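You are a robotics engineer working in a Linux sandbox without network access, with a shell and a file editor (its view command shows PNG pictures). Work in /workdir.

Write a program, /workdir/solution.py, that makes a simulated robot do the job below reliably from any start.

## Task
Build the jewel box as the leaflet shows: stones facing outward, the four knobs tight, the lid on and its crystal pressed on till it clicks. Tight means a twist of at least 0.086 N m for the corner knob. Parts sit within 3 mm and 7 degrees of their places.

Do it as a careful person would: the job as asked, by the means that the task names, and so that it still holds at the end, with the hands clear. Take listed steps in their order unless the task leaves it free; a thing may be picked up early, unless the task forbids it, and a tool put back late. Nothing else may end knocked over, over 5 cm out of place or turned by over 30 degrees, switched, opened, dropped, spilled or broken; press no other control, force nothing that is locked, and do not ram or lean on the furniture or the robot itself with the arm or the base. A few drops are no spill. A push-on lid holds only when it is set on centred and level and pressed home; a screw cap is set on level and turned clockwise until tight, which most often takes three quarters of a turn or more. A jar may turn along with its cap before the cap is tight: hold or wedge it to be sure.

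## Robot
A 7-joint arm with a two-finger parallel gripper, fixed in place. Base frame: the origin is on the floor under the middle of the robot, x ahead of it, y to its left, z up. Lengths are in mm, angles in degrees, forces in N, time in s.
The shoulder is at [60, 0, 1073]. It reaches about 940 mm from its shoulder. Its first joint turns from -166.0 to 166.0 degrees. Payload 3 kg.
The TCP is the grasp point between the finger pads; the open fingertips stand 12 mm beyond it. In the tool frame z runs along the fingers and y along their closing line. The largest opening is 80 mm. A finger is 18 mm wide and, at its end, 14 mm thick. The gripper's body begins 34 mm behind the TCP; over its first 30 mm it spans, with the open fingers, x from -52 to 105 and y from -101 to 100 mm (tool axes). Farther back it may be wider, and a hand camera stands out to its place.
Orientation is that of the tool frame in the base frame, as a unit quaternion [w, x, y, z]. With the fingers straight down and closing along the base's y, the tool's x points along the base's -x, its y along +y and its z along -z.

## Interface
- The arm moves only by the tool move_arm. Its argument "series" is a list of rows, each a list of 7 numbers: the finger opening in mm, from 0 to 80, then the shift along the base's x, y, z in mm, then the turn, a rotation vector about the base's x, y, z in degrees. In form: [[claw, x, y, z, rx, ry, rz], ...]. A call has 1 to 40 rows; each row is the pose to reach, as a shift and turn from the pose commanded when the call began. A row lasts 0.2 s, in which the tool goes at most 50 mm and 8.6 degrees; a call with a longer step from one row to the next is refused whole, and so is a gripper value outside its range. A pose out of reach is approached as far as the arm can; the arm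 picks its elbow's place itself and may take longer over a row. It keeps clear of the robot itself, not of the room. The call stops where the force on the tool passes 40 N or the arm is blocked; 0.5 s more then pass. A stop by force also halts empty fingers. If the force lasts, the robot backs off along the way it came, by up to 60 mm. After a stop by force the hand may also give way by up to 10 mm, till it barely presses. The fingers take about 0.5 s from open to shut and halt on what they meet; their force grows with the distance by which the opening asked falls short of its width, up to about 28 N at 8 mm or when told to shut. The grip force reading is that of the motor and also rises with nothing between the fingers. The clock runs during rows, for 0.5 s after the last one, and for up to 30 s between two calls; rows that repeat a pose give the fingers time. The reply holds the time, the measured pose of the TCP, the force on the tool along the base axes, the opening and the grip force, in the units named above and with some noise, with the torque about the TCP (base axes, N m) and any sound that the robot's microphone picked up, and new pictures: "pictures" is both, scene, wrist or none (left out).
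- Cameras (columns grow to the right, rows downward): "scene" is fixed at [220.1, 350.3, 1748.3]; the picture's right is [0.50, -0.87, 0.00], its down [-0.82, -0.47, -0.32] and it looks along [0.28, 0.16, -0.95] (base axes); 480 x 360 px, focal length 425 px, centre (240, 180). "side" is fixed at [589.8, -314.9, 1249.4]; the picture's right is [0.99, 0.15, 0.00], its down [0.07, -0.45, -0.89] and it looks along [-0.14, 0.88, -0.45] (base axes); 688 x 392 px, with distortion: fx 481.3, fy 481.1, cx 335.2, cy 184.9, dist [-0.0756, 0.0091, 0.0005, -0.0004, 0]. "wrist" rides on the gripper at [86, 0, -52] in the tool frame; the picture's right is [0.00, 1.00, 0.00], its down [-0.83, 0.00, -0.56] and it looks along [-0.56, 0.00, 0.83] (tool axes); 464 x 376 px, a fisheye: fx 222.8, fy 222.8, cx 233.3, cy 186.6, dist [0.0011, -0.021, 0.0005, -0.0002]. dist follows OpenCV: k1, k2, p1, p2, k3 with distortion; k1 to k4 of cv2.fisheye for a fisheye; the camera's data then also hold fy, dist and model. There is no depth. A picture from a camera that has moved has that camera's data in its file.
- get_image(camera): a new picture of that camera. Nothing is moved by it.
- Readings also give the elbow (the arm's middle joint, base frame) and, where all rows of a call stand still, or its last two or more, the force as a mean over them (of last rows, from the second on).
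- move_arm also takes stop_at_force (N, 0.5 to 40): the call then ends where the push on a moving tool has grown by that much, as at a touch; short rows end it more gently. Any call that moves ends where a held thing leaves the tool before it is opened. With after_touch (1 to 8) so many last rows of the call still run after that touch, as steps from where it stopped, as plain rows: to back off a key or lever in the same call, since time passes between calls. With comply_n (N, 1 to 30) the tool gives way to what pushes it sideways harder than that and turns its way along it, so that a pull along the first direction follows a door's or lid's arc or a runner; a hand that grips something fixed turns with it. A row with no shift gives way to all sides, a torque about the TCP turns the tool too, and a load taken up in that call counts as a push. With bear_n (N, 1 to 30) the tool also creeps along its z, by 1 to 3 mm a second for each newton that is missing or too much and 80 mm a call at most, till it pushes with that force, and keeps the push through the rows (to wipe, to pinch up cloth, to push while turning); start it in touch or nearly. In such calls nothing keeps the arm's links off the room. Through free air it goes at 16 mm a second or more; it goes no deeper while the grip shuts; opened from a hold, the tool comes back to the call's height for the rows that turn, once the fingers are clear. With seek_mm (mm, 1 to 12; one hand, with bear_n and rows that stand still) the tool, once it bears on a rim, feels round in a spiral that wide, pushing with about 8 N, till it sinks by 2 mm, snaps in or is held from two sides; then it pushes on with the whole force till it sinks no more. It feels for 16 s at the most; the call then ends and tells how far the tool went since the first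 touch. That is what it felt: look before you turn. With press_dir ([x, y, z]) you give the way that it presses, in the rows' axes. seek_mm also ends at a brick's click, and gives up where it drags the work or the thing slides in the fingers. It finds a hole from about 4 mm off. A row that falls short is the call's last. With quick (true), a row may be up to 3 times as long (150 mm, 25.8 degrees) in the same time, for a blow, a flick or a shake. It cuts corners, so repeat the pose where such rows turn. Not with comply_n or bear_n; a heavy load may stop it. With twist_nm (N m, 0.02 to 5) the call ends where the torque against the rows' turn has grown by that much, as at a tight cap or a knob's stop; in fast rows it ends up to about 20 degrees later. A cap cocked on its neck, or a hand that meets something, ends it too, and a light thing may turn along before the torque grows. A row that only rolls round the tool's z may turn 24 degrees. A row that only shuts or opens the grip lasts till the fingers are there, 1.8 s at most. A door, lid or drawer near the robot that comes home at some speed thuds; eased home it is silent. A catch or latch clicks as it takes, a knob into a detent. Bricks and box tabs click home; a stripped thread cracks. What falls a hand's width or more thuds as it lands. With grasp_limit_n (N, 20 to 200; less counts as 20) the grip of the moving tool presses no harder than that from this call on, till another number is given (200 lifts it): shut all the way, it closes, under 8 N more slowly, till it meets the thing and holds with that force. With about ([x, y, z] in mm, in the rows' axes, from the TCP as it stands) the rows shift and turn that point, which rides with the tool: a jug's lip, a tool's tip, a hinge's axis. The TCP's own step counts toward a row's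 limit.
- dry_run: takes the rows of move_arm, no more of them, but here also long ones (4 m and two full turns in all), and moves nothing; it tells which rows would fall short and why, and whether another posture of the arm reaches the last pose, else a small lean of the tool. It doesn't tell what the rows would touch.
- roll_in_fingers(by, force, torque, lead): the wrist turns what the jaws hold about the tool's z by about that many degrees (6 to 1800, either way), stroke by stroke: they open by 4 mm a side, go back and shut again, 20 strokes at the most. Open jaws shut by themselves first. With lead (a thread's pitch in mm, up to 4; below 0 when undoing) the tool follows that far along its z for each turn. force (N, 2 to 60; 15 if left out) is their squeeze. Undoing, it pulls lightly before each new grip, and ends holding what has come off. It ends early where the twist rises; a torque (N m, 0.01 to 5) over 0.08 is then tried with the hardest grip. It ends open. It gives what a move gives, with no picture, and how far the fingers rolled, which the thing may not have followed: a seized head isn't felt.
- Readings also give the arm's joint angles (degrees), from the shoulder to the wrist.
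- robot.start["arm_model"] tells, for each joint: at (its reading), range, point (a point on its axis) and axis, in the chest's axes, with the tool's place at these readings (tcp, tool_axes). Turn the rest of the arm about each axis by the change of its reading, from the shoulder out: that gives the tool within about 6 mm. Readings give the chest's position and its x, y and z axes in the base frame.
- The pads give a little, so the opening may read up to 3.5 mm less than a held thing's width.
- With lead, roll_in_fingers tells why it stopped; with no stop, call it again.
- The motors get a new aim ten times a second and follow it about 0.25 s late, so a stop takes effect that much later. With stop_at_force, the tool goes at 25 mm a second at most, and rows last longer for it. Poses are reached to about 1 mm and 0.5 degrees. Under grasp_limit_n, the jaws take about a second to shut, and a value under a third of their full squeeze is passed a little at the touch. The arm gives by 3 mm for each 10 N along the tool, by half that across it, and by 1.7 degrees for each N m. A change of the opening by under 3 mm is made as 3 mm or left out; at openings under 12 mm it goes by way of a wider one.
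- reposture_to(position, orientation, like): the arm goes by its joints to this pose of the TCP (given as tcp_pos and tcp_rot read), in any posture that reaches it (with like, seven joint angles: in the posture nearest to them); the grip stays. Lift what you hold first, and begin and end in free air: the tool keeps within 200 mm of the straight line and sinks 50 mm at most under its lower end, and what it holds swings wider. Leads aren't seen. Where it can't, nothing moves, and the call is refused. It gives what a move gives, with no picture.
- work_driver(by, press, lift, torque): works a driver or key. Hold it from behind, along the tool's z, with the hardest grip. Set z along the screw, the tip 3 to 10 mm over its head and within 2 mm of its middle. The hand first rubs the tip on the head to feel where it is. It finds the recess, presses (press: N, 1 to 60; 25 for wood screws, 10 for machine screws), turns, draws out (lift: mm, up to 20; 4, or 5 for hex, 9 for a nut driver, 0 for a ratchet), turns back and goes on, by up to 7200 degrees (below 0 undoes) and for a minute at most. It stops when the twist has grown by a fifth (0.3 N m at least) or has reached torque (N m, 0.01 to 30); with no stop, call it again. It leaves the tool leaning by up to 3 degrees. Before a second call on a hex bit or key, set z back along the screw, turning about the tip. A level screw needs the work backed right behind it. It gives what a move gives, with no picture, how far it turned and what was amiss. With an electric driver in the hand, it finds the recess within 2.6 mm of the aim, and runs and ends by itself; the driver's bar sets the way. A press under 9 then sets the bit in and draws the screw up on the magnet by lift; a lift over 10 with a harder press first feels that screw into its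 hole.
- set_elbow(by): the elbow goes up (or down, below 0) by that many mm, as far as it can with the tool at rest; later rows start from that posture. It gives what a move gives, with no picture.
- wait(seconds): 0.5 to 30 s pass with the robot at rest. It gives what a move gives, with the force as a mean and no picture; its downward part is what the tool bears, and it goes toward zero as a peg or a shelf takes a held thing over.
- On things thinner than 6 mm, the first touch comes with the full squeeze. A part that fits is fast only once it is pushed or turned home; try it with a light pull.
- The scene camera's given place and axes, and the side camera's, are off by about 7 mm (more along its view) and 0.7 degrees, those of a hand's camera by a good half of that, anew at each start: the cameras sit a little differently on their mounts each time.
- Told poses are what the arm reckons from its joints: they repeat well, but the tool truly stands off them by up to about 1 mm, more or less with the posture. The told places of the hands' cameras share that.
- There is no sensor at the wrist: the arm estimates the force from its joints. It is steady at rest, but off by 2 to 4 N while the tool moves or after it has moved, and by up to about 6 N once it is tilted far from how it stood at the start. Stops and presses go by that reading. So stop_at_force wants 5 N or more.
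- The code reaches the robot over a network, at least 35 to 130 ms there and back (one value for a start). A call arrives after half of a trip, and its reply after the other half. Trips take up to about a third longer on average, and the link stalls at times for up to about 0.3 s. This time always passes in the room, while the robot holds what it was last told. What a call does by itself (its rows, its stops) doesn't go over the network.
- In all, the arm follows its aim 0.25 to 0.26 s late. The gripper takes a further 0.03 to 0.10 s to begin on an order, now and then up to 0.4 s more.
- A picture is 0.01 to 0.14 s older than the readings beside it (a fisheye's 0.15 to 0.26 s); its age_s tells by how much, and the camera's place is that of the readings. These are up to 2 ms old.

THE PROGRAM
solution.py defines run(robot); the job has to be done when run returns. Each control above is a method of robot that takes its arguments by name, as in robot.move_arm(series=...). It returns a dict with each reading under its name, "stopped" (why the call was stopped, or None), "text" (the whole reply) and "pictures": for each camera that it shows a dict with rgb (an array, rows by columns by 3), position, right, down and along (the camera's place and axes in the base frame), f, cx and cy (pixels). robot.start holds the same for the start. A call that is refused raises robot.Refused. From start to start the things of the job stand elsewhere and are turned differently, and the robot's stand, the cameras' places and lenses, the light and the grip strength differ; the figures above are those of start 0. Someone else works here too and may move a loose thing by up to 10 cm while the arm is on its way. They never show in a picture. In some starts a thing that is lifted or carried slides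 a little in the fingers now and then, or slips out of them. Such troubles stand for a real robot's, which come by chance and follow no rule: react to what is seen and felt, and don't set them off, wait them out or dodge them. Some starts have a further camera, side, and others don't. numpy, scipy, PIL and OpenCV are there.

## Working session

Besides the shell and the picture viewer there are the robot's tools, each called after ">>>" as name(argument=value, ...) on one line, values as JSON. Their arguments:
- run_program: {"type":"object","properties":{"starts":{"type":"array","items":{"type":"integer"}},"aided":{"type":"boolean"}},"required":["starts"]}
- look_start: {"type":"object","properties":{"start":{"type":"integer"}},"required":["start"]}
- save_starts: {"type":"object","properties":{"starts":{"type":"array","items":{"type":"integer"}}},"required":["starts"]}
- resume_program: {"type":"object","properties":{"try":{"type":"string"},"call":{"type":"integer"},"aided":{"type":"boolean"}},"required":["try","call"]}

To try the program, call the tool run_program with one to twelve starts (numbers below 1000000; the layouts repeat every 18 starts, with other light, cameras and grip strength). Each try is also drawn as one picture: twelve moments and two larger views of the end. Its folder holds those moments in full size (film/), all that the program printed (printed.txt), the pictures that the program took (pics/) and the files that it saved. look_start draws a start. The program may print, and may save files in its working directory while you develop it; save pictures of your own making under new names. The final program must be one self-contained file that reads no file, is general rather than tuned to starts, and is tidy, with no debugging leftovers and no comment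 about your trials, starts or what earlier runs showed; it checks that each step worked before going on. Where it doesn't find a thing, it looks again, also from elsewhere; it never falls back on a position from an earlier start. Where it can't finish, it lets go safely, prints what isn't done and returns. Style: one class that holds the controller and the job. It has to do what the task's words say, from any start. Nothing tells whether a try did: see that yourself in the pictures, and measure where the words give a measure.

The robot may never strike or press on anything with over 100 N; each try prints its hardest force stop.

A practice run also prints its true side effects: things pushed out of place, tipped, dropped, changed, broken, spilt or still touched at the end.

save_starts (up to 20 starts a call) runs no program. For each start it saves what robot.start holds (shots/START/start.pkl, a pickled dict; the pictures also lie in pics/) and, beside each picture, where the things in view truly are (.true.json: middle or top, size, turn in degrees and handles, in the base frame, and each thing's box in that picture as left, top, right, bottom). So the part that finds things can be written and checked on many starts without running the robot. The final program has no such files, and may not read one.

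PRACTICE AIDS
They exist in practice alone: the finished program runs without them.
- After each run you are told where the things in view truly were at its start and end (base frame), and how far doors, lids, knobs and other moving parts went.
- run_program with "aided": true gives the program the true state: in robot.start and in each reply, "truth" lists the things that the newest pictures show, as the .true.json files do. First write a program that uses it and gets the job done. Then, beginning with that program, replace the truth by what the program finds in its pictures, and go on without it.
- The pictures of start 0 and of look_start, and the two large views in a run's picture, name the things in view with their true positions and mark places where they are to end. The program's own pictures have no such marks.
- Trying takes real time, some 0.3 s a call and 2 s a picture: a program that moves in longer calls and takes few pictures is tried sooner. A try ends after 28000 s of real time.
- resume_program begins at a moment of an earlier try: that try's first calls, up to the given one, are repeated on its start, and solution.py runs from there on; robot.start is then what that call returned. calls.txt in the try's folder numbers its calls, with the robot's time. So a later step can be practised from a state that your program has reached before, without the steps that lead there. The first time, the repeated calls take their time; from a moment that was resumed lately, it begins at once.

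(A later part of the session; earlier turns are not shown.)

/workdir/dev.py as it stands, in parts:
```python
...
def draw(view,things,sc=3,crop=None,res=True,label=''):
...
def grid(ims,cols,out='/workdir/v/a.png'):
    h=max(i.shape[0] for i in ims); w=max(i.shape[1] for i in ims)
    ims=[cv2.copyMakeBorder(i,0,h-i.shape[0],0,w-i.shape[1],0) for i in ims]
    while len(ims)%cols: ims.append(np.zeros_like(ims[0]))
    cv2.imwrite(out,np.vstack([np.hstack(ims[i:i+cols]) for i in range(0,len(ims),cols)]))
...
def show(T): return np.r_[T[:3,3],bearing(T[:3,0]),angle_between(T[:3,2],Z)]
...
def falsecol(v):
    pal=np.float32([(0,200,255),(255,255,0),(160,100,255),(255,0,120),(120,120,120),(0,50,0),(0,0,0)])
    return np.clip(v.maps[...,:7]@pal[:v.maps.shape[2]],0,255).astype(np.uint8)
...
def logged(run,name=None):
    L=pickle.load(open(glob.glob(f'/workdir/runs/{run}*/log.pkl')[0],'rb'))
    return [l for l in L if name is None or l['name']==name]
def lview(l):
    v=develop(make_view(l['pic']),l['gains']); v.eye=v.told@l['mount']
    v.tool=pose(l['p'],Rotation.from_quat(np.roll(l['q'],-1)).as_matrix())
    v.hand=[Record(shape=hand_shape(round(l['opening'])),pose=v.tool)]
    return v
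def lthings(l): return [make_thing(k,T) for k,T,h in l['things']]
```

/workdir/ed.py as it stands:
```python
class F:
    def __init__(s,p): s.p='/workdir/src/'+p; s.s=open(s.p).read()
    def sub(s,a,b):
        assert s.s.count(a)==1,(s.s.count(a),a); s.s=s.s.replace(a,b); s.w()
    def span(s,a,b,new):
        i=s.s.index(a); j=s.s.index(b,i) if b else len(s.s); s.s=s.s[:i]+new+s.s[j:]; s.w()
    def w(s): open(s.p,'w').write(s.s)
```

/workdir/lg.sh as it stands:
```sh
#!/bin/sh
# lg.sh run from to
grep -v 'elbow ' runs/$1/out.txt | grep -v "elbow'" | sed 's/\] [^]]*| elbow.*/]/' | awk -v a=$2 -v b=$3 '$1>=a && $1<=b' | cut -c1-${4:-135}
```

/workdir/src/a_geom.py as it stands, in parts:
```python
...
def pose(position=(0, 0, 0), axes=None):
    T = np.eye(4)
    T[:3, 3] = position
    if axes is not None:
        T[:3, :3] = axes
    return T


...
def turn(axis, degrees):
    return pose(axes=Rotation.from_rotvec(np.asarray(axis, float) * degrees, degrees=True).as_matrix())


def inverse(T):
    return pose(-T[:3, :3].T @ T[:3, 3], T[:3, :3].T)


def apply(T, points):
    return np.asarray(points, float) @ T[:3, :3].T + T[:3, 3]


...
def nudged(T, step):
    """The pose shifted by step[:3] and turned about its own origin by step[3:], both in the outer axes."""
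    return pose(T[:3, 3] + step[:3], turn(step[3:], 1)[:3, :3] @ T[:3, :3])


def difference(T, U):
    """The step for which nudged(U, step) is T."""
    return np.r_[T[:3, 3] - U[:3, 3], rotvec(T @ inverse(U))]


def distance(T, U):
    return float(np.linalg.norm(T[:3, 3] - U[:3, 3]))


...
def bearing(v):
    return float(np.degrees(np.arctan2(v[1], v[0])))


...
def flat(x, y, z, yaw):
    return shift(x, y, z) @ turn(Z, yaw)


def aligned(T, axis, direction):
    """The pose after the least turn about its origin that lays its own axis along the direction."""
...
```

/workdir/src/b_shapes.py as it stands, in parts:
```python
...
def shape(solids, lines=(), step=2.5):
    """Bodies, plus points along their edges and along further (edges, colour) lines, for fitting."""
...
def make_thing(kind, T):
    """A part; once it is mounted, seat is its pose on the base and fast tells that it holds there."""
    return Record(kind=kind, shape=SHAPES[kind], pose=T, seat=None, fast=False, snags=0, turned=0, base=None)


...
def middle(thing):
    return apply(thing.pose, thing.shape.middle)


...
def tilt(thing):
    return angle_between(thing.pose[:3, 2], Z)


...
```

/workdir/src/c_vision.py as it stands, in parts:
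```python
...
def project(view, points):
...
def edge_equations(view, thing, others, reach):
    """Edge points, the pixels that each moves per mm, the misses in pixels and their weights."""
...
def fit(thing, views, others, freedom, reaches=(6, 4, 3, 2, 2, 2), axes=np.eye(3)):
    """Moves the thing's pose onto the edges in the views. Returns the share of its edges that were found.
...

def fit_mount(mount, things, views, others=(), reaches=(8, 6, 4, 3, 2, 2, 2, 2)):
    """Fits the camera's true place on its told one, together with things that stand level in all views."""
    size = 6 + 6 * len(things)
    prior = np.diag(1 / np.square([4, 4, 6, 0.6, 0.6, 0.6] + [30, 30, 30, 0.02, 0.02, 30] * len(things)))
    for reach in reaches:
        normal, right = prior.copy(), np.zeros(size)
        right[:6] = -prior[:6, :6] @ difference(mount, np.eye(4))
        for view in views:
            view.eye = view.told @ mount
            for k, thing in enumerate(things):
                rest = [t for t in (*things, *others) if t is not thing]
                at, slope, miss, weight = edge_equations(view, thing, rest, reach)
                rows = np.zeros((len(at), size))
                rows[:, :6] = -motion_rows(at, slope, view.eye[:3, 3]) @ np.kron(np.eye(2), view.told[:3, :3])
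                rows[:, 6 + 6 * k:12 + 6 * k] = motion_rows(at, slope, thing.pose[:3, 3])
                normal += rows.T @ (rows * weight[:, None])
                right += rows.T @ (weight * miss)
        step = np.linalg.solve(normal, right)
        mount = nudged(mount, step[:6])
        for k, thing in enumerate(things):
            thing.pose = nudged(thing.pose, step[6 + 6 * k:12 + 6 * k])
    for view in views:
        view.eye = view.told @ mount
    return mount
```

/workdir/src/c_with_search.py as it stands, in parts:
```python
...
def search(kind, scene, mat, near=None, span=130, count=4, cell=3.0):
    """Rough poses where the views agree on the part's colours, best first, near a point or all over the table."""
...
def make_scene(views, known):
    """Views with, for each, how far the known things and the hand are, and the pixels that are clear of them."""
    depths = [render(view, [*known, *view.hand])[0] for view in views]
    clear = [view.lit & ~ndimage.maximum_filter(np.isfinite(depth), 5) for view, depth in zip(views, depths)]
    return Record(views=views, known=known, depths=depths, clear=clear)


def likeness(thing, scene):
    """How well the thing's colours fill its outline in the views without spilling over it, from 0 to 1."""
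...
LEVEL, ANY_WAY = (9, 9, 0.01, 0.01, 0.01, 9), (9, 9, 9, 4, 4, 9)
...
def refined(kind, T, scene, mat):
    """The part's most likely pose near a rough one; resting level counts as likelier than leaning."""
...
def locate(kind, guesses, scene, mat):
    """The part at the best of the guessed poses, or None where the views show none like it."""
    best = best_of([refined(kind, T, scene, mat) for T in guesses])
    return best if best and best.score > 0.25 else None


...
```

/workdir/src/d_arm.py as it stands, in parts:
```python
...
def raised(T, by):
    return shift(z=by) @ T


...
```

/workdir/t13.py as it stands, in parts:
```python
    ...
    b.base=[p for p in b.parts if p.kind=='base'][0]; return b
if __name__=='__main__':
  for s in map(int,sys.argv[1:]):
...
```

```bash
cd /workdir && cat src/c_with_search.py
```

```text
# ---------------------------------------------------------------- finding things

def brightness(view):
    return np.log(view.raw.mean(2) + 0.05)


def find_mat(views):
    """The dark rectangle on the lighter table, by its outline in the views."""
    cell, best = 12, (-np.inf, None)
    xs, ys = np.arange(-500, 1300, cell), np.arange(-1100, 1100, cell)
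    offsets = lattice(*[np.arange(-40, 41) * cell] * 2)
    kernels = {}
    for yaw in range(0, 180, 3):
        out = (np.abs(offsets @ turn(Z, yaw)[:2, :2]) - MAT_SIZE / 2).max(1).reshape(81, 81)
        outer, inner = (out > 0) & (out < 30), (out < 0) & (out > -30)
        kernels[yaw] = np.float32(outer / outer.sum() - inner / inner.sum())
    for z in range(600, 901, 20):
        total, count = 0, 0.2
        for view in views:
            pixels = project(view, lattice(xs, ys, [z])).reshape(len(xs), len(ys), 2)
            seen = in_picture(view, pixels)
            green = view.raw[..., 1] - view.raw[..., [0, 2]].mean(2)
            light = np.clip((brightness(view) - np.median(brightness(view))) * 2, -1, 1) * ramp(green, -0.01, 0.01)
            total, count = total + sample(light, pixels) * seen, count + seen
        for yaw, kernel in kernels.items():
            score = cv2.filter2D(np.float32(total / count), -1, kernel, borderType=cv2.BORDER_CONSTANT)
            i, j = np.unravel_index(score.argmax(), score.shape)
            if score[i, j] > best[0]:
                best = score[i, j], flat(xs[i], ys[j], z, yaw)
    score, T = best
    return make_thing("mat", T if T[:2, 1] @ T[:2, 3] > 0 else T @ turn(Z, 180)), score


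def pattern(view):
    """The small dark and light marks in a view, apart from those on the hand."""
    smooth = cv2.GaussianBlur(brightness(view), (0, 0), 2)
    marks = np.clip(smooth - cv2.GaussianBlur(smooth, (0, 0), 12), -0.4, 0.2)
    return marks * make_scene([view], []).clear[0] if view.hand else marks


def find_leaflet(views, mat):
    """The leaflet behind the mat, by its pattern of dark drawings on white."""
    drawings = [(x, y) for x in (-150, -50, 50, 150) for y in (142, 227)] + [(-150, 56), (-25, 62), (125, 62)]
    drawings += [(105, 45), (145, 45), (105, 80), (145, 80), (-25, 45)]
    gaps = [(x, y) for x in (-198, -104, -4, 96, 196) for y in (142, 227)] + [(x, 55) for x in (-195, -85, 40, 190)]
    gaps += [(-150, 98), (-75, 30), (25, 30), (65, 30), (-60, 100), (40, 100)]
    marks = apply(turn(X, 60), np.c_[drawings + gaps, np.zeros(len(drawings + gaps))])
    weights = np.r_[np.full(len(drawings), -1 / len(drawings)), np.full(len(gaps), 1 / len(gaps))]
    places = lattice(np.arange(-360, 361, 10), np.arange(150, 331, 6), [-MAT_THICKNESS])
    yaws = np.arange(-24, 25, 3)
    points = apply(mat.pose, np.array([apply(turn(Z, yaw), marks) for yaw in yaws])[:, None] + places[:, None])
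    scores = sum(sample(pattern(view), project(view, points)) @ weights for view in views)
    i, j = np.unravel_index(scores.argmax(), scores.shape)
    return make_thing("leaflet", mat.pose @ flat(*places[j], yaws[i]) @ turn(X, 60))


def settle_leaflet(leaflet, views, mat):
    """Moves the leaflet to and fro, and turns it, until the views agree best on its drawings."""
    foot = flat(*leaflet.pose[:2, 3], mat.pose[2, 3] - MAT_THICKNESS, bearing(leaflet.pose[:3, 0]))
    poses = [foot @ flat(0, y, 0, yaw) @ turn(X, 60) for y, yaw in lattice(range(-30, 31, 2), range(-7, 8))]
    sheet = lattice(range(-190, 191, 10), range(30, 270, 10), [0])
    points = np.array([apply(T, sheet) for T in poses])
    seen = np.array([sample(pattern(view), project(view, points)) for view in views])
    leaflet.pose = poses[(seen.sum(0) ** 2 - (seen ** 2).sum(0)).sum(1).argmax()]


def felt_gains(views, mat):
    """Colour gains that give the mat its usual grey-green."""
    points = apply(mat.pose, lattice(np.arange(-340, 341, 10), np.arange(-120, 121, 10), [0]))
    colours = []
    for view in views:
        pixels = project(view, points)
        colours.append(sample(view.raw, pixels[in_picture(view, pixels) & ~hidden(view, points, [])]))
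    colours = np.vstack(colours) + 0.01
    return np.array([0.92, 1, 0.95]) / np.median(colours / colours[:, 1:2], axis=0)


def lying(kind, yaw, height):
    """A part on its side, with its middle at that height over the origin."""
    return flat(0, 0, height, yaw) @ turn(Y, 90) @ shift(*-SHAPES[kind].middle)


def rests(kind):
    """Ways in which a part may rest over a point of the mat, each with the (colour, height) cuts that show it."""
    def standing(period, step, z=0):
        return [flat(0, 0, z, yaw) for yaw in range(0, period, step)]

    if kind == "post":
        return ([(T, ((GOLD, 10), (GOLD, 28), (GOLD, 44))) for T in standing(90, 30)]
                + [(lying(kind, yaw, 6), ((GOLD, 6),)) for yaw in range(0, 180, 15)])
    if kind in GEMS:
        colour = SHAPES[kind].solids[0].colour
        return [(shift(z=z - 9), ((colour, z),)) for z in (1, 9)]
    if kind in PLATES:
        colour = SHAPES[kind].solids[0].colour
        fallen = [shift(z=2) @ T @ turn(X, 90) @ shift(*-SHAPES[kind].middle) for T in standing(180, 9)]
        return ([(T, ((colour, 18), (colour, 36))) for T in standing(180, 4)] + [(T, ((colour, 2),)) for T in fallen])
    if kind == "frame":
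        return [(T, ((GOLD, z + 5),)) for z in (0, 12) for T in standing(180, 6, z)]
    cuts = ((PURPLE, 7), (GOLD, 18)) if kind == "lid" else ((PINK, 21),)
    return [(T, cuts) for T in standing(180, 6)]


def stencil(thing, colour, height, cell):
    """Weights that reward the colour within a level cut through the thing and penalise it just outside."""
    reach = int((thing.shape.radius + 12) / cell)
    steps = np.arange(-reach, reach + 1) * cell
    points = apply(inverse(thing.pose), lattice(steps, steps, [height]))
    depth = np.max([depth_inside(body, points) for body in thing.shape.solids if body.colour == colour], axis=0)
    inside = (depth > -0.5).reshape(len(steps), -1)
    gap = ndimage.distance_transform_edt(~inside) * cell
    around = (gap > cell) & (gap <= 12)
    return np.float32(inside / inside.sum() - around / around.sum())


@functools.lru_cache
def stencils(kind, cell):
    return [(T, {cut: stencil(make_thing(kind, T), *cut, cell) for cut in cuts}) for T, cuts in rests(kind)]


def search(kind, scene, mat, near=None, span=130, count=4, cell=3.0):
    """Rough poses where the views agree on the part's colours, best first, near a point or all over the table."""
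    if near is None:
        xs, ys = np.arange(-480, 560, cell), np.arange(-290, 290, cell)
    else:
        xs, ys = (c + np.arange(-span, span, cell) for c in apply(inverse(mat.pose), near)[:2])
    masks = [clear.astype(np.float32) for clear in scene.clear]

    @functools.lru_cache
    def evidence(colour, height):
        points, total, seen = apply(mat.pose, lattice(xs, ys, [height])), 0, 0.3
        for view, mask in zip(scene.views, masks):
            values = sample(np.dstack([view.maps[..., colour] * mask, mask]), project(view, points))
            total, seen = total + values[:, 0], seen + values[:, 1]
        return (total / seen).reshape(len(xs), len(ys)) ** 2

    options = stencils(kind, cell)
    scores = np.array([np.mean([cv2.filter2D(evidence(*cut), -1, kernel, borderType=cv2.BORDER_CONSTANT)
                                for cut, kernel in kernels.items()], axis=0) for _, kernels in options])
    best = scores.max(0)
    peaks = np.argwhere((best == ndimage.maximum_filter(best, 7)) & (best > 0.02))
    peaks = sorted(peaks, key=lambda p: -best[tuple(p)])[:count]
    return [mat.pose @ shift(xs[i], ys[j]) @ options[scores[:, i, j].argmax()][0] for i, j in peaks]


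def make_scene(views, known):
    """Views with, for each, how far the known things and the hand are, and the pixels that are clear of them."""
    depths = [render(view, [*known, *view.hand])[0] for view in views]
    clear = [view.lit & ~ndimage.maximum_filter(np.isfinite(depth), 5) for view, depth in zip(views, depths)]
    return Record(views=views, known=known, depths=depths, clear=clear)


def likeness(thing, scene):
    """How well the thing's colours fill its outline in the views without spilling over it, from 0 to 1."""
    hit, area = 0.0, 10.0
    for view, behind, clear in zip(scene.views, scene.depths, scene.clear):
        depth, colour = render(view, [thing])
        x, y, w, h = cv2.boundingRect(np.isfinite(depth).view(np.uint8))
        if w:
            window = np.s_[max(y - 6, 0):y + h + 6, max(x - 6, 0):x + w + 6]
            depth, colour, maps = depth[window], colour[window], view.maps[window]
            shown = (depth < behind[window] + 4) & view.lit[window]
            weight = np.where(colour[shown] == WHITE, 0.1, 1)
            around = (cv2.dilate(shown.view(np.uint8), np.ones((11, 11))) > 0) & ~shown & clear[window]
            own = maps[around][:, list({body.colour for body in thing.shape.solids} - {WHITE})]
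            hit += (maps[shown, colour[shown]] * (depth[shown] < behind[window][shown] - 4)) @ weight
            area += weight.sum() + own.max(1, initial=0).sum()
    return float(hit / area)


def exposure(thing, scene):
    """The share of the thing that the most telling of the views shows."""
    points = apply(thing.pose, thing.shape.cloud[::3])
    return max(np.mean(in_picture(view, project(view, points)) & ~hidden(view, points, scene.known)) for view in scene.views)


def gem_poses(kind, centre):
    """A knob or crystal on its foot, its head or any facet, or leaning, each with how unlikely that is."""
    ways = [(0, 360, 0), (180, 360, 0), (90, 15, 0), (118, 20, 0.005), (150, 30, 0.015), (55, 30, 0.015), (25, 45, 0.04)]
    return [(flat(*centre, yaw) @ turn(Y, lean) @ shift(*-SHAPES[kind].middle), doubt)
            for lean, step, doubt in ways for yaw in range(0, 360, step)]


LEVEL, ANY_WAY = (9, 9, 0.01, 0.01, 0.01, 9), (9, 9, 9, 4, 4, 9)


def levelled(T):
    """The pose after the least turn that brings one of its axes upright."""
    return aligned(T, max(np.vstack([np.eye(3), -np.eye(3)]), key=lambda axis: T[2, :3] @ axis), Z)


def rested(kind, T, mat):
    """The nearest pose in which the part rests level on the mat, the table or the base, or the frame on its bars."""
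    form = SHAPES[kind]
    T = levelled(T @ shift(*form.middle)) @ shift(*-form.middle)
    above = apply(T, form.points)[:, 2].min() - ground(mat, apply(T, form.middle))
    if kind != "base" and mat.base and (np.abs(apply(inverse(mat.base.pose) @ T, form.middle)[:2]) < (68, 53)).all():
        above -= FLOOR + 6 * (np.abs(apply(inverse(mat.base.pose) @ T, form.middle)[:2]) < (46, 38)).all()
    return shift(z=(12 if kind == "frame" and above > 6 else 0) - above) @ T


def best_of(things):
    return max(things, key=lambda thing: thing.score, default=None)


def scored(kind, T, scene, freedom=None, reaches=(7, 5, 4, 3, 2, 2), doubt=0.0):
    """The part fitted to a scene's views from a rough pose, with its likeness less the doubt as score."""
    thing = make_thing(kind, T)
    if freedom:
        fit(thing, scene.views, scene.known, freedom, reaches)
    thing.score, thing.doubt = likeness(thing, scene) - doubt, doubt
    return thing


def refined(kind, T, scene, mat):
    """The part's most likely pose near a rough one; resting level counts as likelier than leaning."""
    if kind in GEMS:
        thing = scored(kind, T, scene, (9, 9, 9, 0.01, 0.01, 0.01))
        for _ in range(2):
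            ways = [scored(kind, U, scene, doubt=doubt) for U, doubt in gem_poses(kind, middle(thing))]
            ways.sort(key=lambda way: -way.score)
            thing = best_of([scored(kind, way.pose, scene, (3, 3, 3, 0.01, 0.01, 3), (3, 2, 2), way.doubt)
                             for way in ways[:4]])
        return thing
    yaws = {"post": (0, 30, 60), "base": (0, 90)}.get(kind, (0,))
    starts = [T @ turn(Z, yaw) for yaw in yaws] if abs(T[2, 2]) > 0.9 else [T]
    level = best_of([scored(kind, rested(kind, U, mat), scene, LEVEL) for U in starts])
    return best_of([level, *(scored(kind, U, scene, ANY_WAY, doubt=0.025) for U in (level.pose, T))])


def locate(kind, guesses, scene, mat):
    """The part at the best of the guessed poses, or None where the views show none like it."""
    best = best_of([refined(kind, T, scene, mat) for T in guesses])
    return best if best and best.score > 0.25 else None


def facing(scene, thing, points, normal):
    """The views that face some points of the thing unhindered, each with the pixels of those points."""
    points, normal = apply(thing.pose, points), thing.pose[:3, :3] @ normal
    for view in scene.views:
        pixels = project(view, points)
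        seen = in_picture(view, pixels) & ~hidden(view, points, scene.known)
        if unit(view.eye[:3, 3] - points.mean(0)) @ normal > 0.2 and seen.mean() > 0.7:
            yield view, pixels


def groove_turn(post, scene):
    """By how much to turn an upright post's pose so that its grooves lie toward +x and +y; None if unclear."""
    notches = []
    for yaw in range(0, 360, 90):
        points = apply(flat(0, 0, POST_HEIGHT, yaw), lattice([7.2, 8.4], [-6.2, 0, 6.2], [0]))
        contrasts = []
        for view, pixels in facing(scene, post, points, Z):
            left, centre, right = sample(view.rgb, pixels).reshape(2, 3, 3).mean(0)
            change = min(np.linalg.norm(centre - left), np.linalg.norm(centre - right))
            contrasts.append(change / (np.linalg.norm(left + right) / 2 + 0.05))
        notches.append(np.mean(contrasts or [0]))
    pairs = np.array(notches) + np.roll(notches, -1)
    return 90 * pairs.argmax() if np.diff(np.sort(pairs))[-1] > 0.1 else None


def stones_turn(panel, scene):
    """By how much to turn a panel's pose so that its pink middle stone faces -y; None if unclear."""
    votes = [-side * (sample(view.maps, pixels)[:, PINK].mean() - 0.25) for side in (-1, 1)
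             for view, pixels in facing(scene, panel, lattice([-4, 0, 4], [3 * side], [25, 28, 31]), side * Y)]
    return 180 * (sum(votes) < 0) if abs(sum(votes)) > 0.2 else None


def notch_side(divider, scene):
    """The direction from a divider's foot to its head as its notch shows it; zero if unclear."""
    height, votes = divider.shape.size[2], []
    for side in (-1, 1):
        points = lattice([-6, 0, 6], [1.5 * side], [6, 10, 14, height - 14, height - 10, height - 6])
        for view, pixels in facing(scene, divider, points, side * Y):
            left, centre, right = sample(view.rgb, pixels).reshape(3, 2, 3, 3).mean(2)
            foot, head = np.linalg.norm((left + right) / 2 - centre, axis=1)
            votes.append((head - foot) / (head + foot + 0.05) * (1 if "long" in divider.kind else -1))
    return divider.pose[:3, 2] * np.sign(sum(votes)) * (abs(sum(votes)) > 0.3)
```

```bash
cd /workdir && cat > t30.py <<'E'
from dev import *
L=logged('018_start15'); print(len(L))
V=[lview(l) for l in L[6:12]]
print([np.round(l['p']) for l in L[6:12]])
base=make_thing('base',flat(454,575,748,-132))
th=lthings(L[6]); print([(t.kind,show(t.pose)) for t in th], show(L[6]['mat']))
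base=th[1]
fit(base,V,[],(9,9,9,.01,.01,9)); print(show(base.pose))
m=fit_mount(np.eye(4),[base],V,[]); print(difference(m,np.eye(4)),show(base.pose))
print([edge_equations(v,base,[],2)[3].mean() for v in V])
grid([draw(v,[base],sc=2,crop=(middle(base),110)) for v in V],3)
E
python t30.py
```

```text
324
[array([462., 569., 867.]), array([462., 569., 868.]), array([462., 569., 868.]), array([462., 569., 867.]), array([442., 584., 878.]), array([479., 558., 869.])]
[('leaflet', array([520.2 , 687.7 , 733.71, -54.81,  60.  ])), ('base', array([461.98, 569.22, 741.72,  48.1 ,   0.  ]))] [374.95 518.62 741.72 -45.81   0.  ]
[460.49 571.66 741.97  47.51   0.  ]
[ 0.8  -4.01  2.75 -0.19  1.43 -1.09] [457.35 575.63 736.4   49.68   0.16]
[np.float64(0.06594805890163259), np.float64(0.21364148758236093), np.float64(0.5384235402814747), np.float64(0.19350583617142633), np.float64(0.49260336070611394), np.float64(0.13166239153831275)]
```

View /workdir/v/a.png

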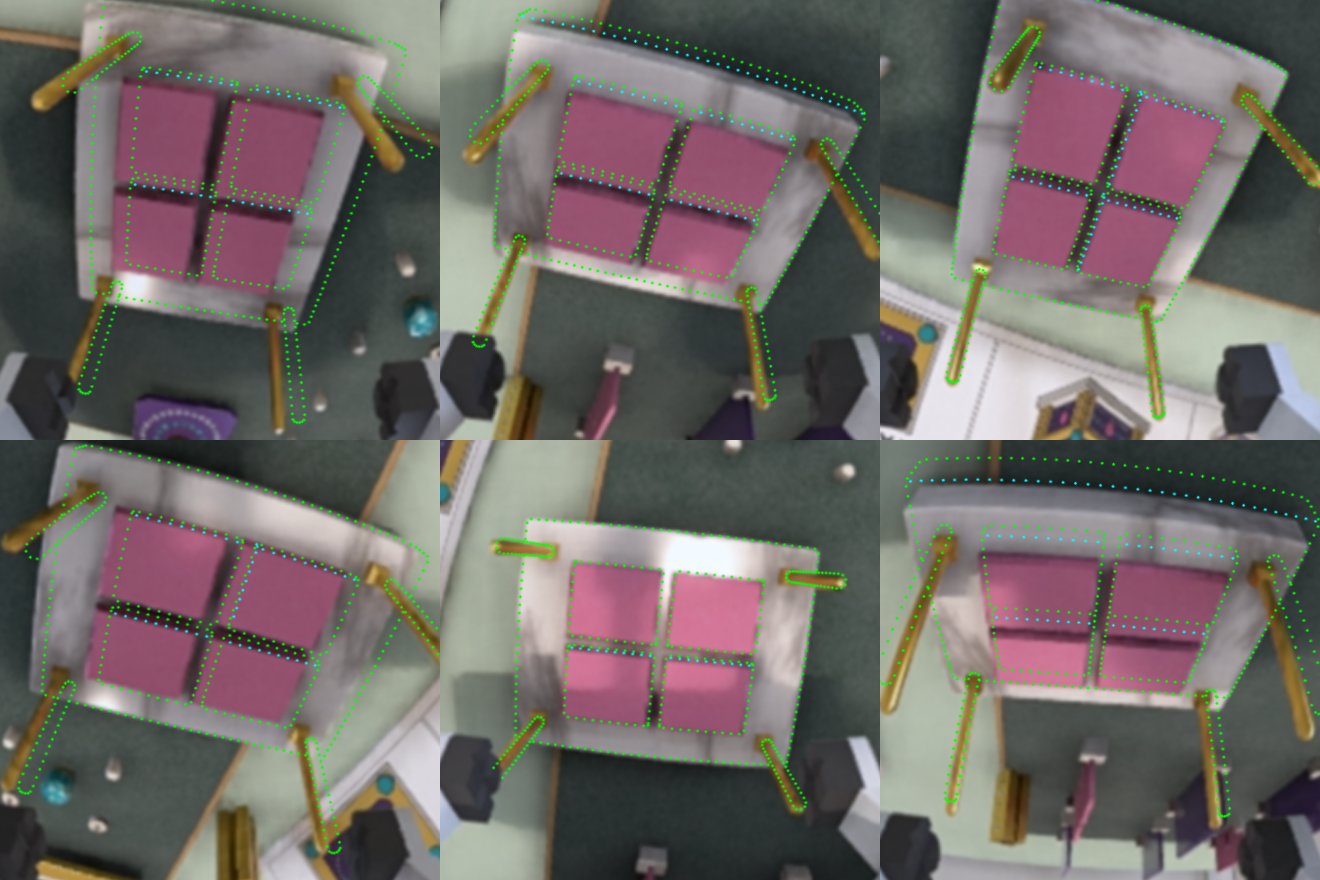

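```bash
cd /workdir && grep -h ' mount ' runs/01[678]*/out.txt | cut -c1-110; cat > t30.py <<'E'
from dev import *
from scipy.optimize import least_squares
def rough_mount(base, views, mat):
    marks, seen = base.shape.cloud[::40], []
    for view in views:
        scene = make_scene([view], [])
        alone = locate("base", [base.pose, *search("base", scene, mat, middle(base), 90, 1)], scene, mat) or base
        fit(alone, [view], [], ANY_WAY)
        half_turn = turn(Z, 180 * (alone.pose[:3, 0] @ base.pose[:3, 0] < 0))
        seen.append(project(view, apply(alone.pose @ half_turn, marks)))
    def misses(p):
        for view in views:
            view.eye = view.told @ nudged(np.eye(4), p[:6])
        points = apply(nudged(base.pose, np.r_[p[6:9], 0, 0, p[9]]), marks)
        return np.r_[np.ravel([project(view, points) for view in views]) - np.ravel(seen), p[:6] / [4, 4, 6, .6, .6, .6]]
    p = least_squares(misses, np.zeros(10), loss="soft_l1").x
    base.pose = nudged(base.pose, np.r_[p[6:9], 0, 0, p[9]])
    return nudged(np.eye(4), p[:6])
if __name__=='__main__':
  L=logged('018_start15')
  for mode in (0,1):
    V=[lview(l) for l in L[6:12]]
    th=lthings(L[6]); base=th[1]; mat=make_thing('mat',L[6]['mat']); mat.base=base; print(len(base.shape.cloud))
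    t=time.time()
    if mode: m=rough_mount(base,V,mat); print('rough',difference(m,np.eye(4)),show(base.pose),time.time()-t); m=fit_mount(m,[base],V,[])
    else: m=fit_mount(np.eye(4),[base],V,[],(24,20,16,12,10,8,6,4,3,2,2,2,2))
    print(difference(m,np.eye(4)),show(base.pose),np.array([edge_equations(v,base,[],2)[3].mean() for v in V]))
E
python t30.py
```

```text
  57 mount [ 4.3  3.4  2.6  0.4  0.2 -0.1] base [ 1.  -0.  -0.5] yaw -0.3 tilt 0/0 parts 18 t 72 
  53 mount [ 3.7 -1.8  1.2  0.4 -0.3  0.4] base [ 0.5  0.3 -0.5] yaw 0.1 tilt 0/0 parts 18 t 64 
  46 mount [ 1.2  0.8 -5.6 -0.1  0.   0.5] base [-0.7  0.1  0.4] yaw 0.1 tilt 0/0 parts 18 t 88 
  48 mount [ 1.9 -0.  -3.2 -0.  -0.3  0.1] base [-0.5 -0.3 -0.8] yaw 0.2 tilt 0/0 parts 18 t 105 
  57 mount [-0.2  4.9 -4.1  0.6  0.4 -0.1] base [-0.6 -0.9 -0.6] yaw -0.3 tilt 0/0 parts 18 t 119 
  51 mount [ 0.9 -3.4  2.  -0.4 -0.2  0.2] base [ 0.3 -0.5 -1.2] yaw -0.3 tilt 0/0 parts 18 t 114 
  54 mount [-5.3  2.4 -0.7  0.2  0.4 -0.6] base [-0.1  0.2  0.1] yaw 0.4 tilt 0/0 parts 18 t 102 
  50 mount [-0.4 -0.4  1.6 -0.1  0.3 -0. ] base [-0.7  0.1  0. ] yaw -0.1 tilt 0/0 parts 17 t 104 
  48 mount [-2.2 -1.6  6.9  0.3  0.3  0. ] base [ 0.1  0.1 -0.7] yaw 0.6 tilt 0/0 parts 18 t 127 
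  54 mount [ 5.2  4.3 -3.2  0.  -0.3  0.3] base [ 0.6  1.5 -0.4] yaw -0.8 tilt 0/0 parts 18 t 126 
  52 mount [-0.8 -5.7 -7.9 -0.   0.3  0.3] base [0.2 0.4 0.4] yaw 0.1 tilt 0/0 parts 18 t 119 
  87 mount [ 4.4 -1.4 -3.7  0.7  0.3 -0.3] base [ 0.3  0.2 -0.4] yaw -0.3 tilt 0/0 parts 18 t 128 
  50 mount [ 0.4 -3.   1.5 -0.4  0.   0. ] base [ 0.3 -0.4 -0.5] yaw -0.1 tilt 0/0 parts 18 t 113 
  47 mount [ 1.6  0.4 -5.  -0.1 -0.   0.6] base [-0.4 -0.6 -0.8] yaw -0.5 tilt 0/0 parts 18 t 88 
  46 mount [-4.  -1.3 -3.4  0.3  0.1 -0.1] base [ 0.6 -0.2 -0.6] yaw 0.2 tilt 0/0 parts 18 t 105 
  54 mount [-4.5  2.6 -1.1  0.2  0.  -0.1] base [-0.1  0.1  0.4] yaw -0.1 tilt 0/0 parts 18 t 125 
  46 mount [ 2.9  2.7  0.6 -0.1  0.1  0. ] base [ 0.2 -0.  -0.7] yaw 0.2 tilt 0/0 parts 18 t 112 
2372
[ 6.97  0.39 -6.23 -0.24  0.58  0.16] [453.38 575.9  747.77  48.21   0.14] [0.62 0.54 0.59 0.56 0.61 0.53]
2372
rough [ 7.02  0.72 -6.53 -0.19  0.57  0.16] [453.4  575.92 748.01  48.17   0.  ] 2.5393149852752686
[ 7.01  0.41 -6.2  -0.23  0.56  0.14] [453.43 575.93 747.78  48.22   0.04] [0.62 0.55 0.59 0.56 0.61 0.52]
```

```bash
cd /workdir && cat > t31.py <<'E'
from t30 import *
rng=np.random.default_rng(int(sys.argv[1]))
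for run in sys.argv[2:]:
  L=logged(run); k=next(i for i,l in enumerate(L) if not np.allclose(l['mount'],np.eye(4)))
  mt=L[k]['mount']; bt=lthings(L[k])[1].pose; l6=L[k-6:k]; matp=L[k]['mat']; del L
  res=[]
  for trial in range(6):
    want=nudged(np.eye(4),rng.choice([-1,1],6)*rng.uniform(.4,1,6)*[10,10,13,1.1,1.1,1.1]); row=[]
    for mode in (0,1,2):
      V=[lview(l) for l in l6]
      for v in V: v.told=v.told@mt@inverse(want); v.eye=v.told
      r2=np.random.default_rng(trial)
      mat=make_thing('mat',raised(matp,r2.uniform(-10,10))); base=make_thing('base',nudged(bt,np.r_[r2.uniform(-8,8,2),mat.pose[2,3]-bt[2,3],0,0,1])); mat.base=base
      f=locate('base',[base.pose],make_scene(V,[]),mat); base.pose=aligned((f or base).pose,Z,Z)
      if mode==2: m=fit_mount(rough_mount(base,V,mat),[base],V,[])
      elif mode==1: m=fit_mount(np.eye(4),[base],V,[],(32,28,24,20,16,12,10,8,6,4,3,2,2,2,2))
      else: m=fit_mount(np.eye(4),[base],V,[])
      row.append(distance(m,want))
    res.append(row)
  print(run,np.array(res).T.round(1).tolist(),flush=True)
E
nproc; (python t31.py 1 018_start2 018_start4 017_start16 > o1.txt &  python t31.py 2 018_start9 017_start17 018_start14 > o2.txt; wait); cat o1.txt o2.txt
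```

```text
2
018_start2 [[10.1, 11.8, 0.3, 0.9, 0.4, 9.8], [0.1, 0.0, 0.1, 0.1, 0.1, 0.1], [0.1, 0.0, 0.1, 0.1, 0.1, 0.2]]
018_start4 [[11.2, 0.2, 16.0, 7.6, 10.6, 17.5], [0.1, 0.2, 0.1, 0.2, 0.2, 0.1], [0.1, 0.2, 0.1, 0.2, 0.2, 0.1]]
017_start16 [[7.6, 16.2, 7.4, 0.3, 8.4, 11.2], [0.1, 0.1, 0.1, 0.1, 0.1, 0.1], [0.0, 0.2, 0.1, 0.1, 0.2, 0.0]]
018_start9 [[10.5, 13.9, 18.4, 13.8, 17.5, 0.0], [0.2, 0.1, 0.2, 0.2, 0.3, 0.2], [0.1, 0.1, 0.1, 0.1, 0.2, 0.0]]
017_start17 [[2.9, 0.6, 12.2, 7.3, 9.0, 0.4], [0.1, 0.2, 0.1, 0.2, 0.1, 0.2], [0.1, 0.1, 0.1, 0.1, 0.1, 0.1]]
018_start14 [[6.4, 0.7, 5.4, 5.3, 14.0, 17.3], [0.8, 0.7, 0.7, 0.8, 0.7, 0.7], [0.8, 0.7, 0.7, 0.8, 0.7, 0.8]]
```

```bash
cd /workdir && sh lg.sh 018_start11 90 200 170 | head -40; cat > t32.py <<'E'
from dev import *
L=logged('018_start11')
ls=[l for l in L if l['name']=='post:3']
print([ (round(l['time'])) for l in ls])
ims=[]
for l in [ls[0],ls[1],ls[-3],ls[-2],ls[-1],ls[7]]:
    v=lview(l); th=lthings(l); ims.append(draw(v,[t for t in th if np.linalg.norm(middle(t)[:2]-(600,170))<150],sc=2,crop=((600,180,760),110),label=str(l['time'])))
print([(t.kind,middle(t).round(),round(tilt(t))) for t in th if np.linalg.norm(middle(t)[:2]-(600,170))<250])
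print([(u['name'],u['centre'],u['tilt']) for u in ls[-1]['truth'] if np.linalg.norm(np.array(u['centre'][:2])-(600,170))<250])
grid(ims,3)
E
python t32.py
```

```text
  91 seen post True 0.81 moved 5 [-0.7  0.8 -0.4] yaw -0.9 tilt 0/0 
  91 plan 0.20 
  95 pre 0.89 1.00 [ 0.4  0.3 -0.5] 
  99 shut 19.90 20 0.40 
 103 grip 0.00 0.92 0.92  TRUE [ 0.1  1.2 -0.8] yaw 0.3 tilt 0/0
 103 base 0.93 0.80 0.57 [-0.6  1.3 -0.1] 
 110 lower 0.49 [0.  0.5 0.2] [0.9 0.  1.2]  TRUE [ 0.3  1.3 -0.5] yaw 0.4 tilt 0/0
 121 base 0.87 0.69 0.59 [ 0.3 -0.2  0. ] 
 121 verify 0.47 [-0.7 -0.3  1.2  0.3  0.2 -0.1] 
 121 == post:1 t 194 
 132 seen post False 0.50 moved 1 at [548.9 287.9 775.6] tilt 0 
 141 seen post True 0.69 moved 106 at [630.  219.4 775.6] tilt 0 
 141 plan 0.20 
 146 pre 0.54 0.79 [ 1.1  0.3 -0.1] 
 150 shut 0.00 20 -0.50 
 150 SETBACK the fingers did not close properly on the post [630.2 219.3 789.6] [ 37.7  37.4 -16.5 112.1  18.7  33.1 -13.7] 33.1, -13.7]
 153 == post:1 t 217 
 167 seen post True 0.72 moved 2 [ 0.2  0.4 -0.4] yaw -1.2 tilt 0/0 
 167 plan 0.20 
 170 pre 0.91 1.00 [ 0.5  0.3 -0.5] 
 173 shut 19.90 20 0.50 
 180 grip 0.00 0.93 0.93  TRUE [-0.2  1.4 -0.1] yaw 0.2 tilt 0/0
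 180 base 0.87 0.73 0.66 [-0.9 -0.9  0. ] 
 187 lower 0.50 [-0.6 -0.3 -0.1] [ 0.6 -2.   2.7]  TRUE [-0.4  0.6 -0.4] yaw 0.1 tilt 0/0
 199 base 0.87 0.69 0.57 [ 0.  -0.2 -0. ] 
 199 verify 0.82 [-0.3 -0.3  1.6 -0.1  0.6  1.3] 
 199 == post:2 t 261 
[289, 294, 298, 301, 305, 309, 315, 332, 336, 340, 345, 349, 353, 357, 361, 365, 370, 374, 378, 382, 386, 390, 395, 399, 403]
[('frame', array([580., 238., 761.]), 0), ('post', array([614., 203., 758.]), 90), ('knob', array([365., 241., 757.]), 0), ('knob', array([533., 109., 778.]), 0), ('crystal', array([464.,  54., 759.]), 0)]
[('corner post', [539.0, 103.0, 758.0], 90), ('top frame', [579.0, 239.0, 763.0], 0), ('corner knob', [367.0, 239.0, 758.0], 0), ('corner knob', [533.0, 107.0, 778.0], 0)]
```

View /workdir/v/a.png

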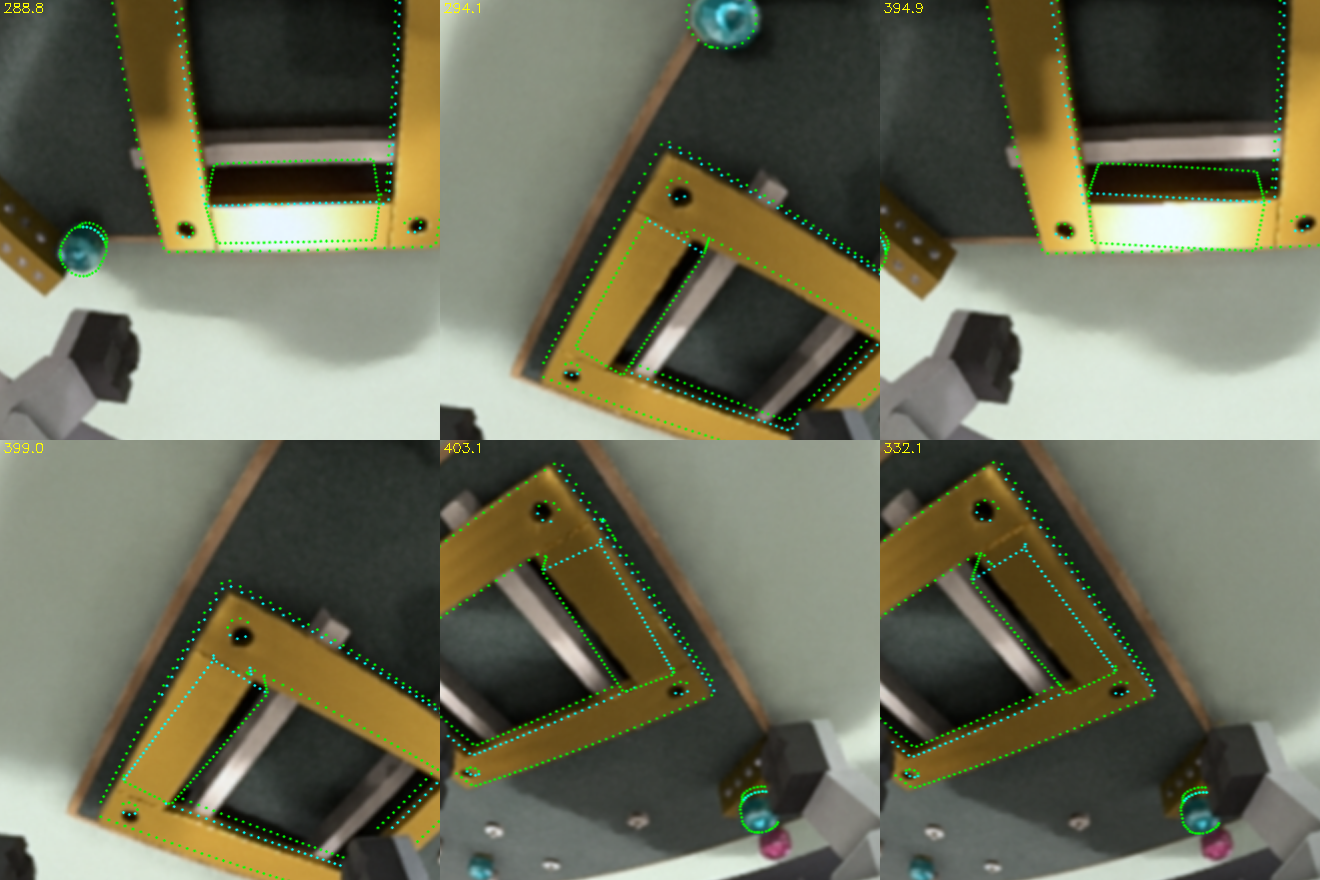

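```bash
cd /workdir && python - <<'E'
from ed import F
f=F('c_vision.py')
f.sub('others=(), reaches=(8, 6, 4, 3, 2, 2, 2, 2)):','others=(), reaches=(32, 28, 24, 20, 16, 12, 10, 8, 6, 4, 3, 2, 2, 2, 2)):')
E
sh lg.sh 018_start11 0 90 170; cat > t32.py <<'E'
from dev import *
L=logged('018_start11')
k=next(i for i,l in enumerate(L) if not np.allclose(l['mount'],np.eye(4))); print(k)
th=lthings(L[k])
print([(t.kind,middle(t).round().tolist(),round(tilt(t)),round(bearing(t.pose[:3,0]))) for t in th])
ims=[]
for l in L[k-12:k-6]:
    l=dict(l,mount=L[k]['mount'],gains=L[k]['gains']); v=lview(l); ims.append(draw(v,th[1:],sc=1,label=str(l['time'])))
grid(ims,3)
E
python t32.py
```

```text
   0 drops {5: (34.674114883908835, 4.0), 9: (18.49519299314126, 4.0)} 
  54 seen base True 0.79 moved 2 [ 5.   2.6 -6.4] yaw -0.8 tilt 0/0 
  54 mount [ 5.2  4.3 -3.2  0.  -0.3  0.3] base [ 0.6  1.5 -0.4] yaw -0.8 tilt 0/0 parts 18 t 126 
  54 == post:0 t 126 
12
[('leaflet', [580.0, 532.0, 874.0], 60, -51), ('base', [369.0, 436.0, 791.0], 0, -44), ('frame', [580.0, 238.0, 761.0], 0, -44), ('lid', [173.0, 315.0, 761.0], 11, 49), ('long panel', [132.0, 426.0, 775.0], 0, -42), ('long panel', [196.0, 489.0, 775.0], 0, -43), ('short panel', [161.0, 652.0, 775.0], 10, -43), ('short panel', [97.0, 583.0, 775.0], 0, -41), ('long divider', [259.0, 555.0, 770.0], 0, -44), ('short divider', [33.0, 519.0, 770.0], 0, -44), ('post', [317.0, 580.0, 776.0], 0, -19), ('post', [432.0, 90.0, 776.0], 0, -32), ('post', [475.0, 184.0, 776.0], 0, 17), ('post', [549.0, 287.0, 776.0], 0, -41), ('knob', [300.0, 227.0, 756.0], 0, 0), ('knob', [239.0, 285.0, 756.0], 0, 0), ('knob', [365.0, 241.0, 757.0], 0, 0), ('knob', [567.0, 119.0, 755.0], 0, 0), ('crystal', [464.0, 54.0, 759.0], 0, 0)]
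```

View /workdir/v/a.png

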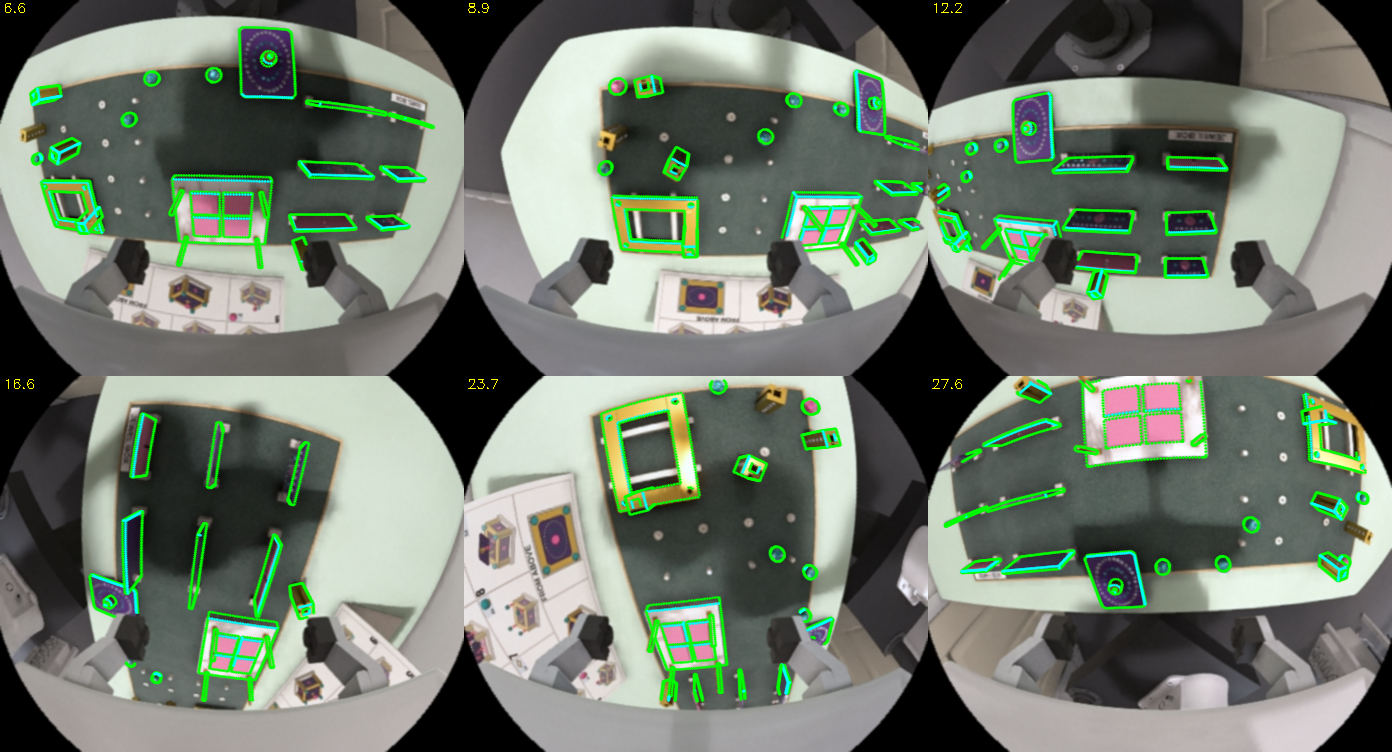

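```bash
cd /workdir && cat > t32.py <<'E'
from dev import *
L=logged('018_start11')
k=12; th=lthings(L[k]); mat=make_thing('mat',L[k]['mat']); mat.base=th[1]
V=[lview(dict(l,mount=L[k]['mount'],gains=L[k]['gains'])) for l in L[k-12:k-6]]
known=th[:13]
sc=make_scene(V,known)
for T in search('post',sc,mat,count=5):
    t=refined('post',T,sc,mat); print(show(T),middle(t),tilt(t),t.score)
t=refined('post',flat(511,100,748,-63),sc,mat); print(middle(t),t.score)
for t in th[10:13]:
    print(middle(t),likeness(t,make_scene(V,[u for u in th if u is not t])))
for v in V:
    b=make_thing('base',th[1].pose); fit(b,[v],[],LEVEL); print(difference(b.pose,th[1].pose))
ims=[draw(v,[],sc=4,crop=((511,100,776),35)) for v in V]
ims+=[cv2.getRectSubPix(cv2.resize(falsecol(v),None,fx=4,fy=4),(280,280),tuple(np.clip(project(v,np.array([511,100,776.])),0,375+88*np.array([1,0]))*4)) for v in V]
grid([cv2.resize(i,(220,220)) for i in ims],6)
E
python t32.py; sed -n 1,223p src/b_shapes.py | grep -n "def \|^[A-Z_, ]* =" 
```

```text
[509.82  97.77 747.58 -43.41   0.  ] [508.44  98.99 775.6 ] 0.00018678140132685804 0.6290761002212377
[543.87  17.65 753.58 121.32  90.  ] [544.39  50.79 749.6 ] 89.99991808906788 0.15588929836236853
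[546.93 289.79 747.59 -43.41   0.  ] [549.28 287.29 775.6 ] 0.00012010322505679853 0.7004466585908042
[534.81 242.06 753.59 121.32  90.  ] [551.59 263.98 743.59] 89.21450238062157 0.24491911454849732
[530.2  280.84 747.59 -13.41   0.  ] [539.67 277.36 778.2 ] 9.747898251946177 0.6510970058417581
[508.49  99.2  775.6 ] 0.6279120014671307
[316.88 580.22 775.6 ] 0.7376004968167081
[432.14  89.96 775.6 ] 0.6758715022168048
[475.34 183.61 775.6 ] 0.6429061862226306
[ 0.99 -1.2   0.   -0.   -0.   -0.12]
[ 3.11  1.35 -0.   -0.    0.    0.07]
[-0.79 -4.29 -0.    0.    0.   -0.27]
[-1.56 -2.57  0.    0.   -0.   -0.07]
[ 2.56  1.87  0.    0.   -0.   -0.08]
[ 1.81 -1.22  0.    0.   -0.    0.01]
5:def spaced(start, end, step):
9:def lattice(*values):
13:def corners(x, y, z):
18:def lathe(profile, sides=16, at=(0, 0)):
23:def rectangle(x, y, at=(0, 0)):
27:def solid(points, colour, outlined=True):
44:def rim(polygon, z, up=1, hole=False):
53:def shape(solids, lines=(), step=2.5):
70:def depth_inside(body, points):
75:def blocks(body, points, eye):
86:GOLD, TEAL, PINK, PURPLE, WHITE, FELT = range(6)
87:RODS = [(56, 41), (-56, 41), (-56, -41), (56, -41)]
88:FLOOR, ROD_TOP, POST_HEIGHT, FRAME_HEIGHT = 16.5, 86.0, 56.0, 6.0
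89:FRAME_TOP = FLOOR + POST_HEIGHT + FRAME_HEIGHT
90:MAT_SIZE, MAT_THICKNESS = np.array([727.0, 290.0]), 8.0
91:RACKS = [("long panel", -164.5, -100, 50), ("long panel", -164.5, -10, 50), ("long divider", -164.5, 80, 53),
95:def base_shape():
104:def frame_shape():
113:def post_shape():
119:def plate_shape(length, thickness, height, colour):
125:def gem_shape(profile, colour):
131:def lid_shape(low=4.0, high=8.0, boss=21.0, cut=4.0, radius=8.8):
137:def mat_shape():
151:def hand_boxes(opening):
164:def hand_shape(opening):
175:SHAPES = {
183:GEMS = ("knob", "crystal")
184:PLATES = ("long panel", "short panel", "long divider", "short divider")
187:def make_thing(kind, T):
193:def joined_shape(seats):
199:def joined(base, parts):
204:def middle(thing):
208:def top_of(thing):
212:def tilt(thing):
216:def racks_for(kind, mat):
220:def ground(mat, points):
```

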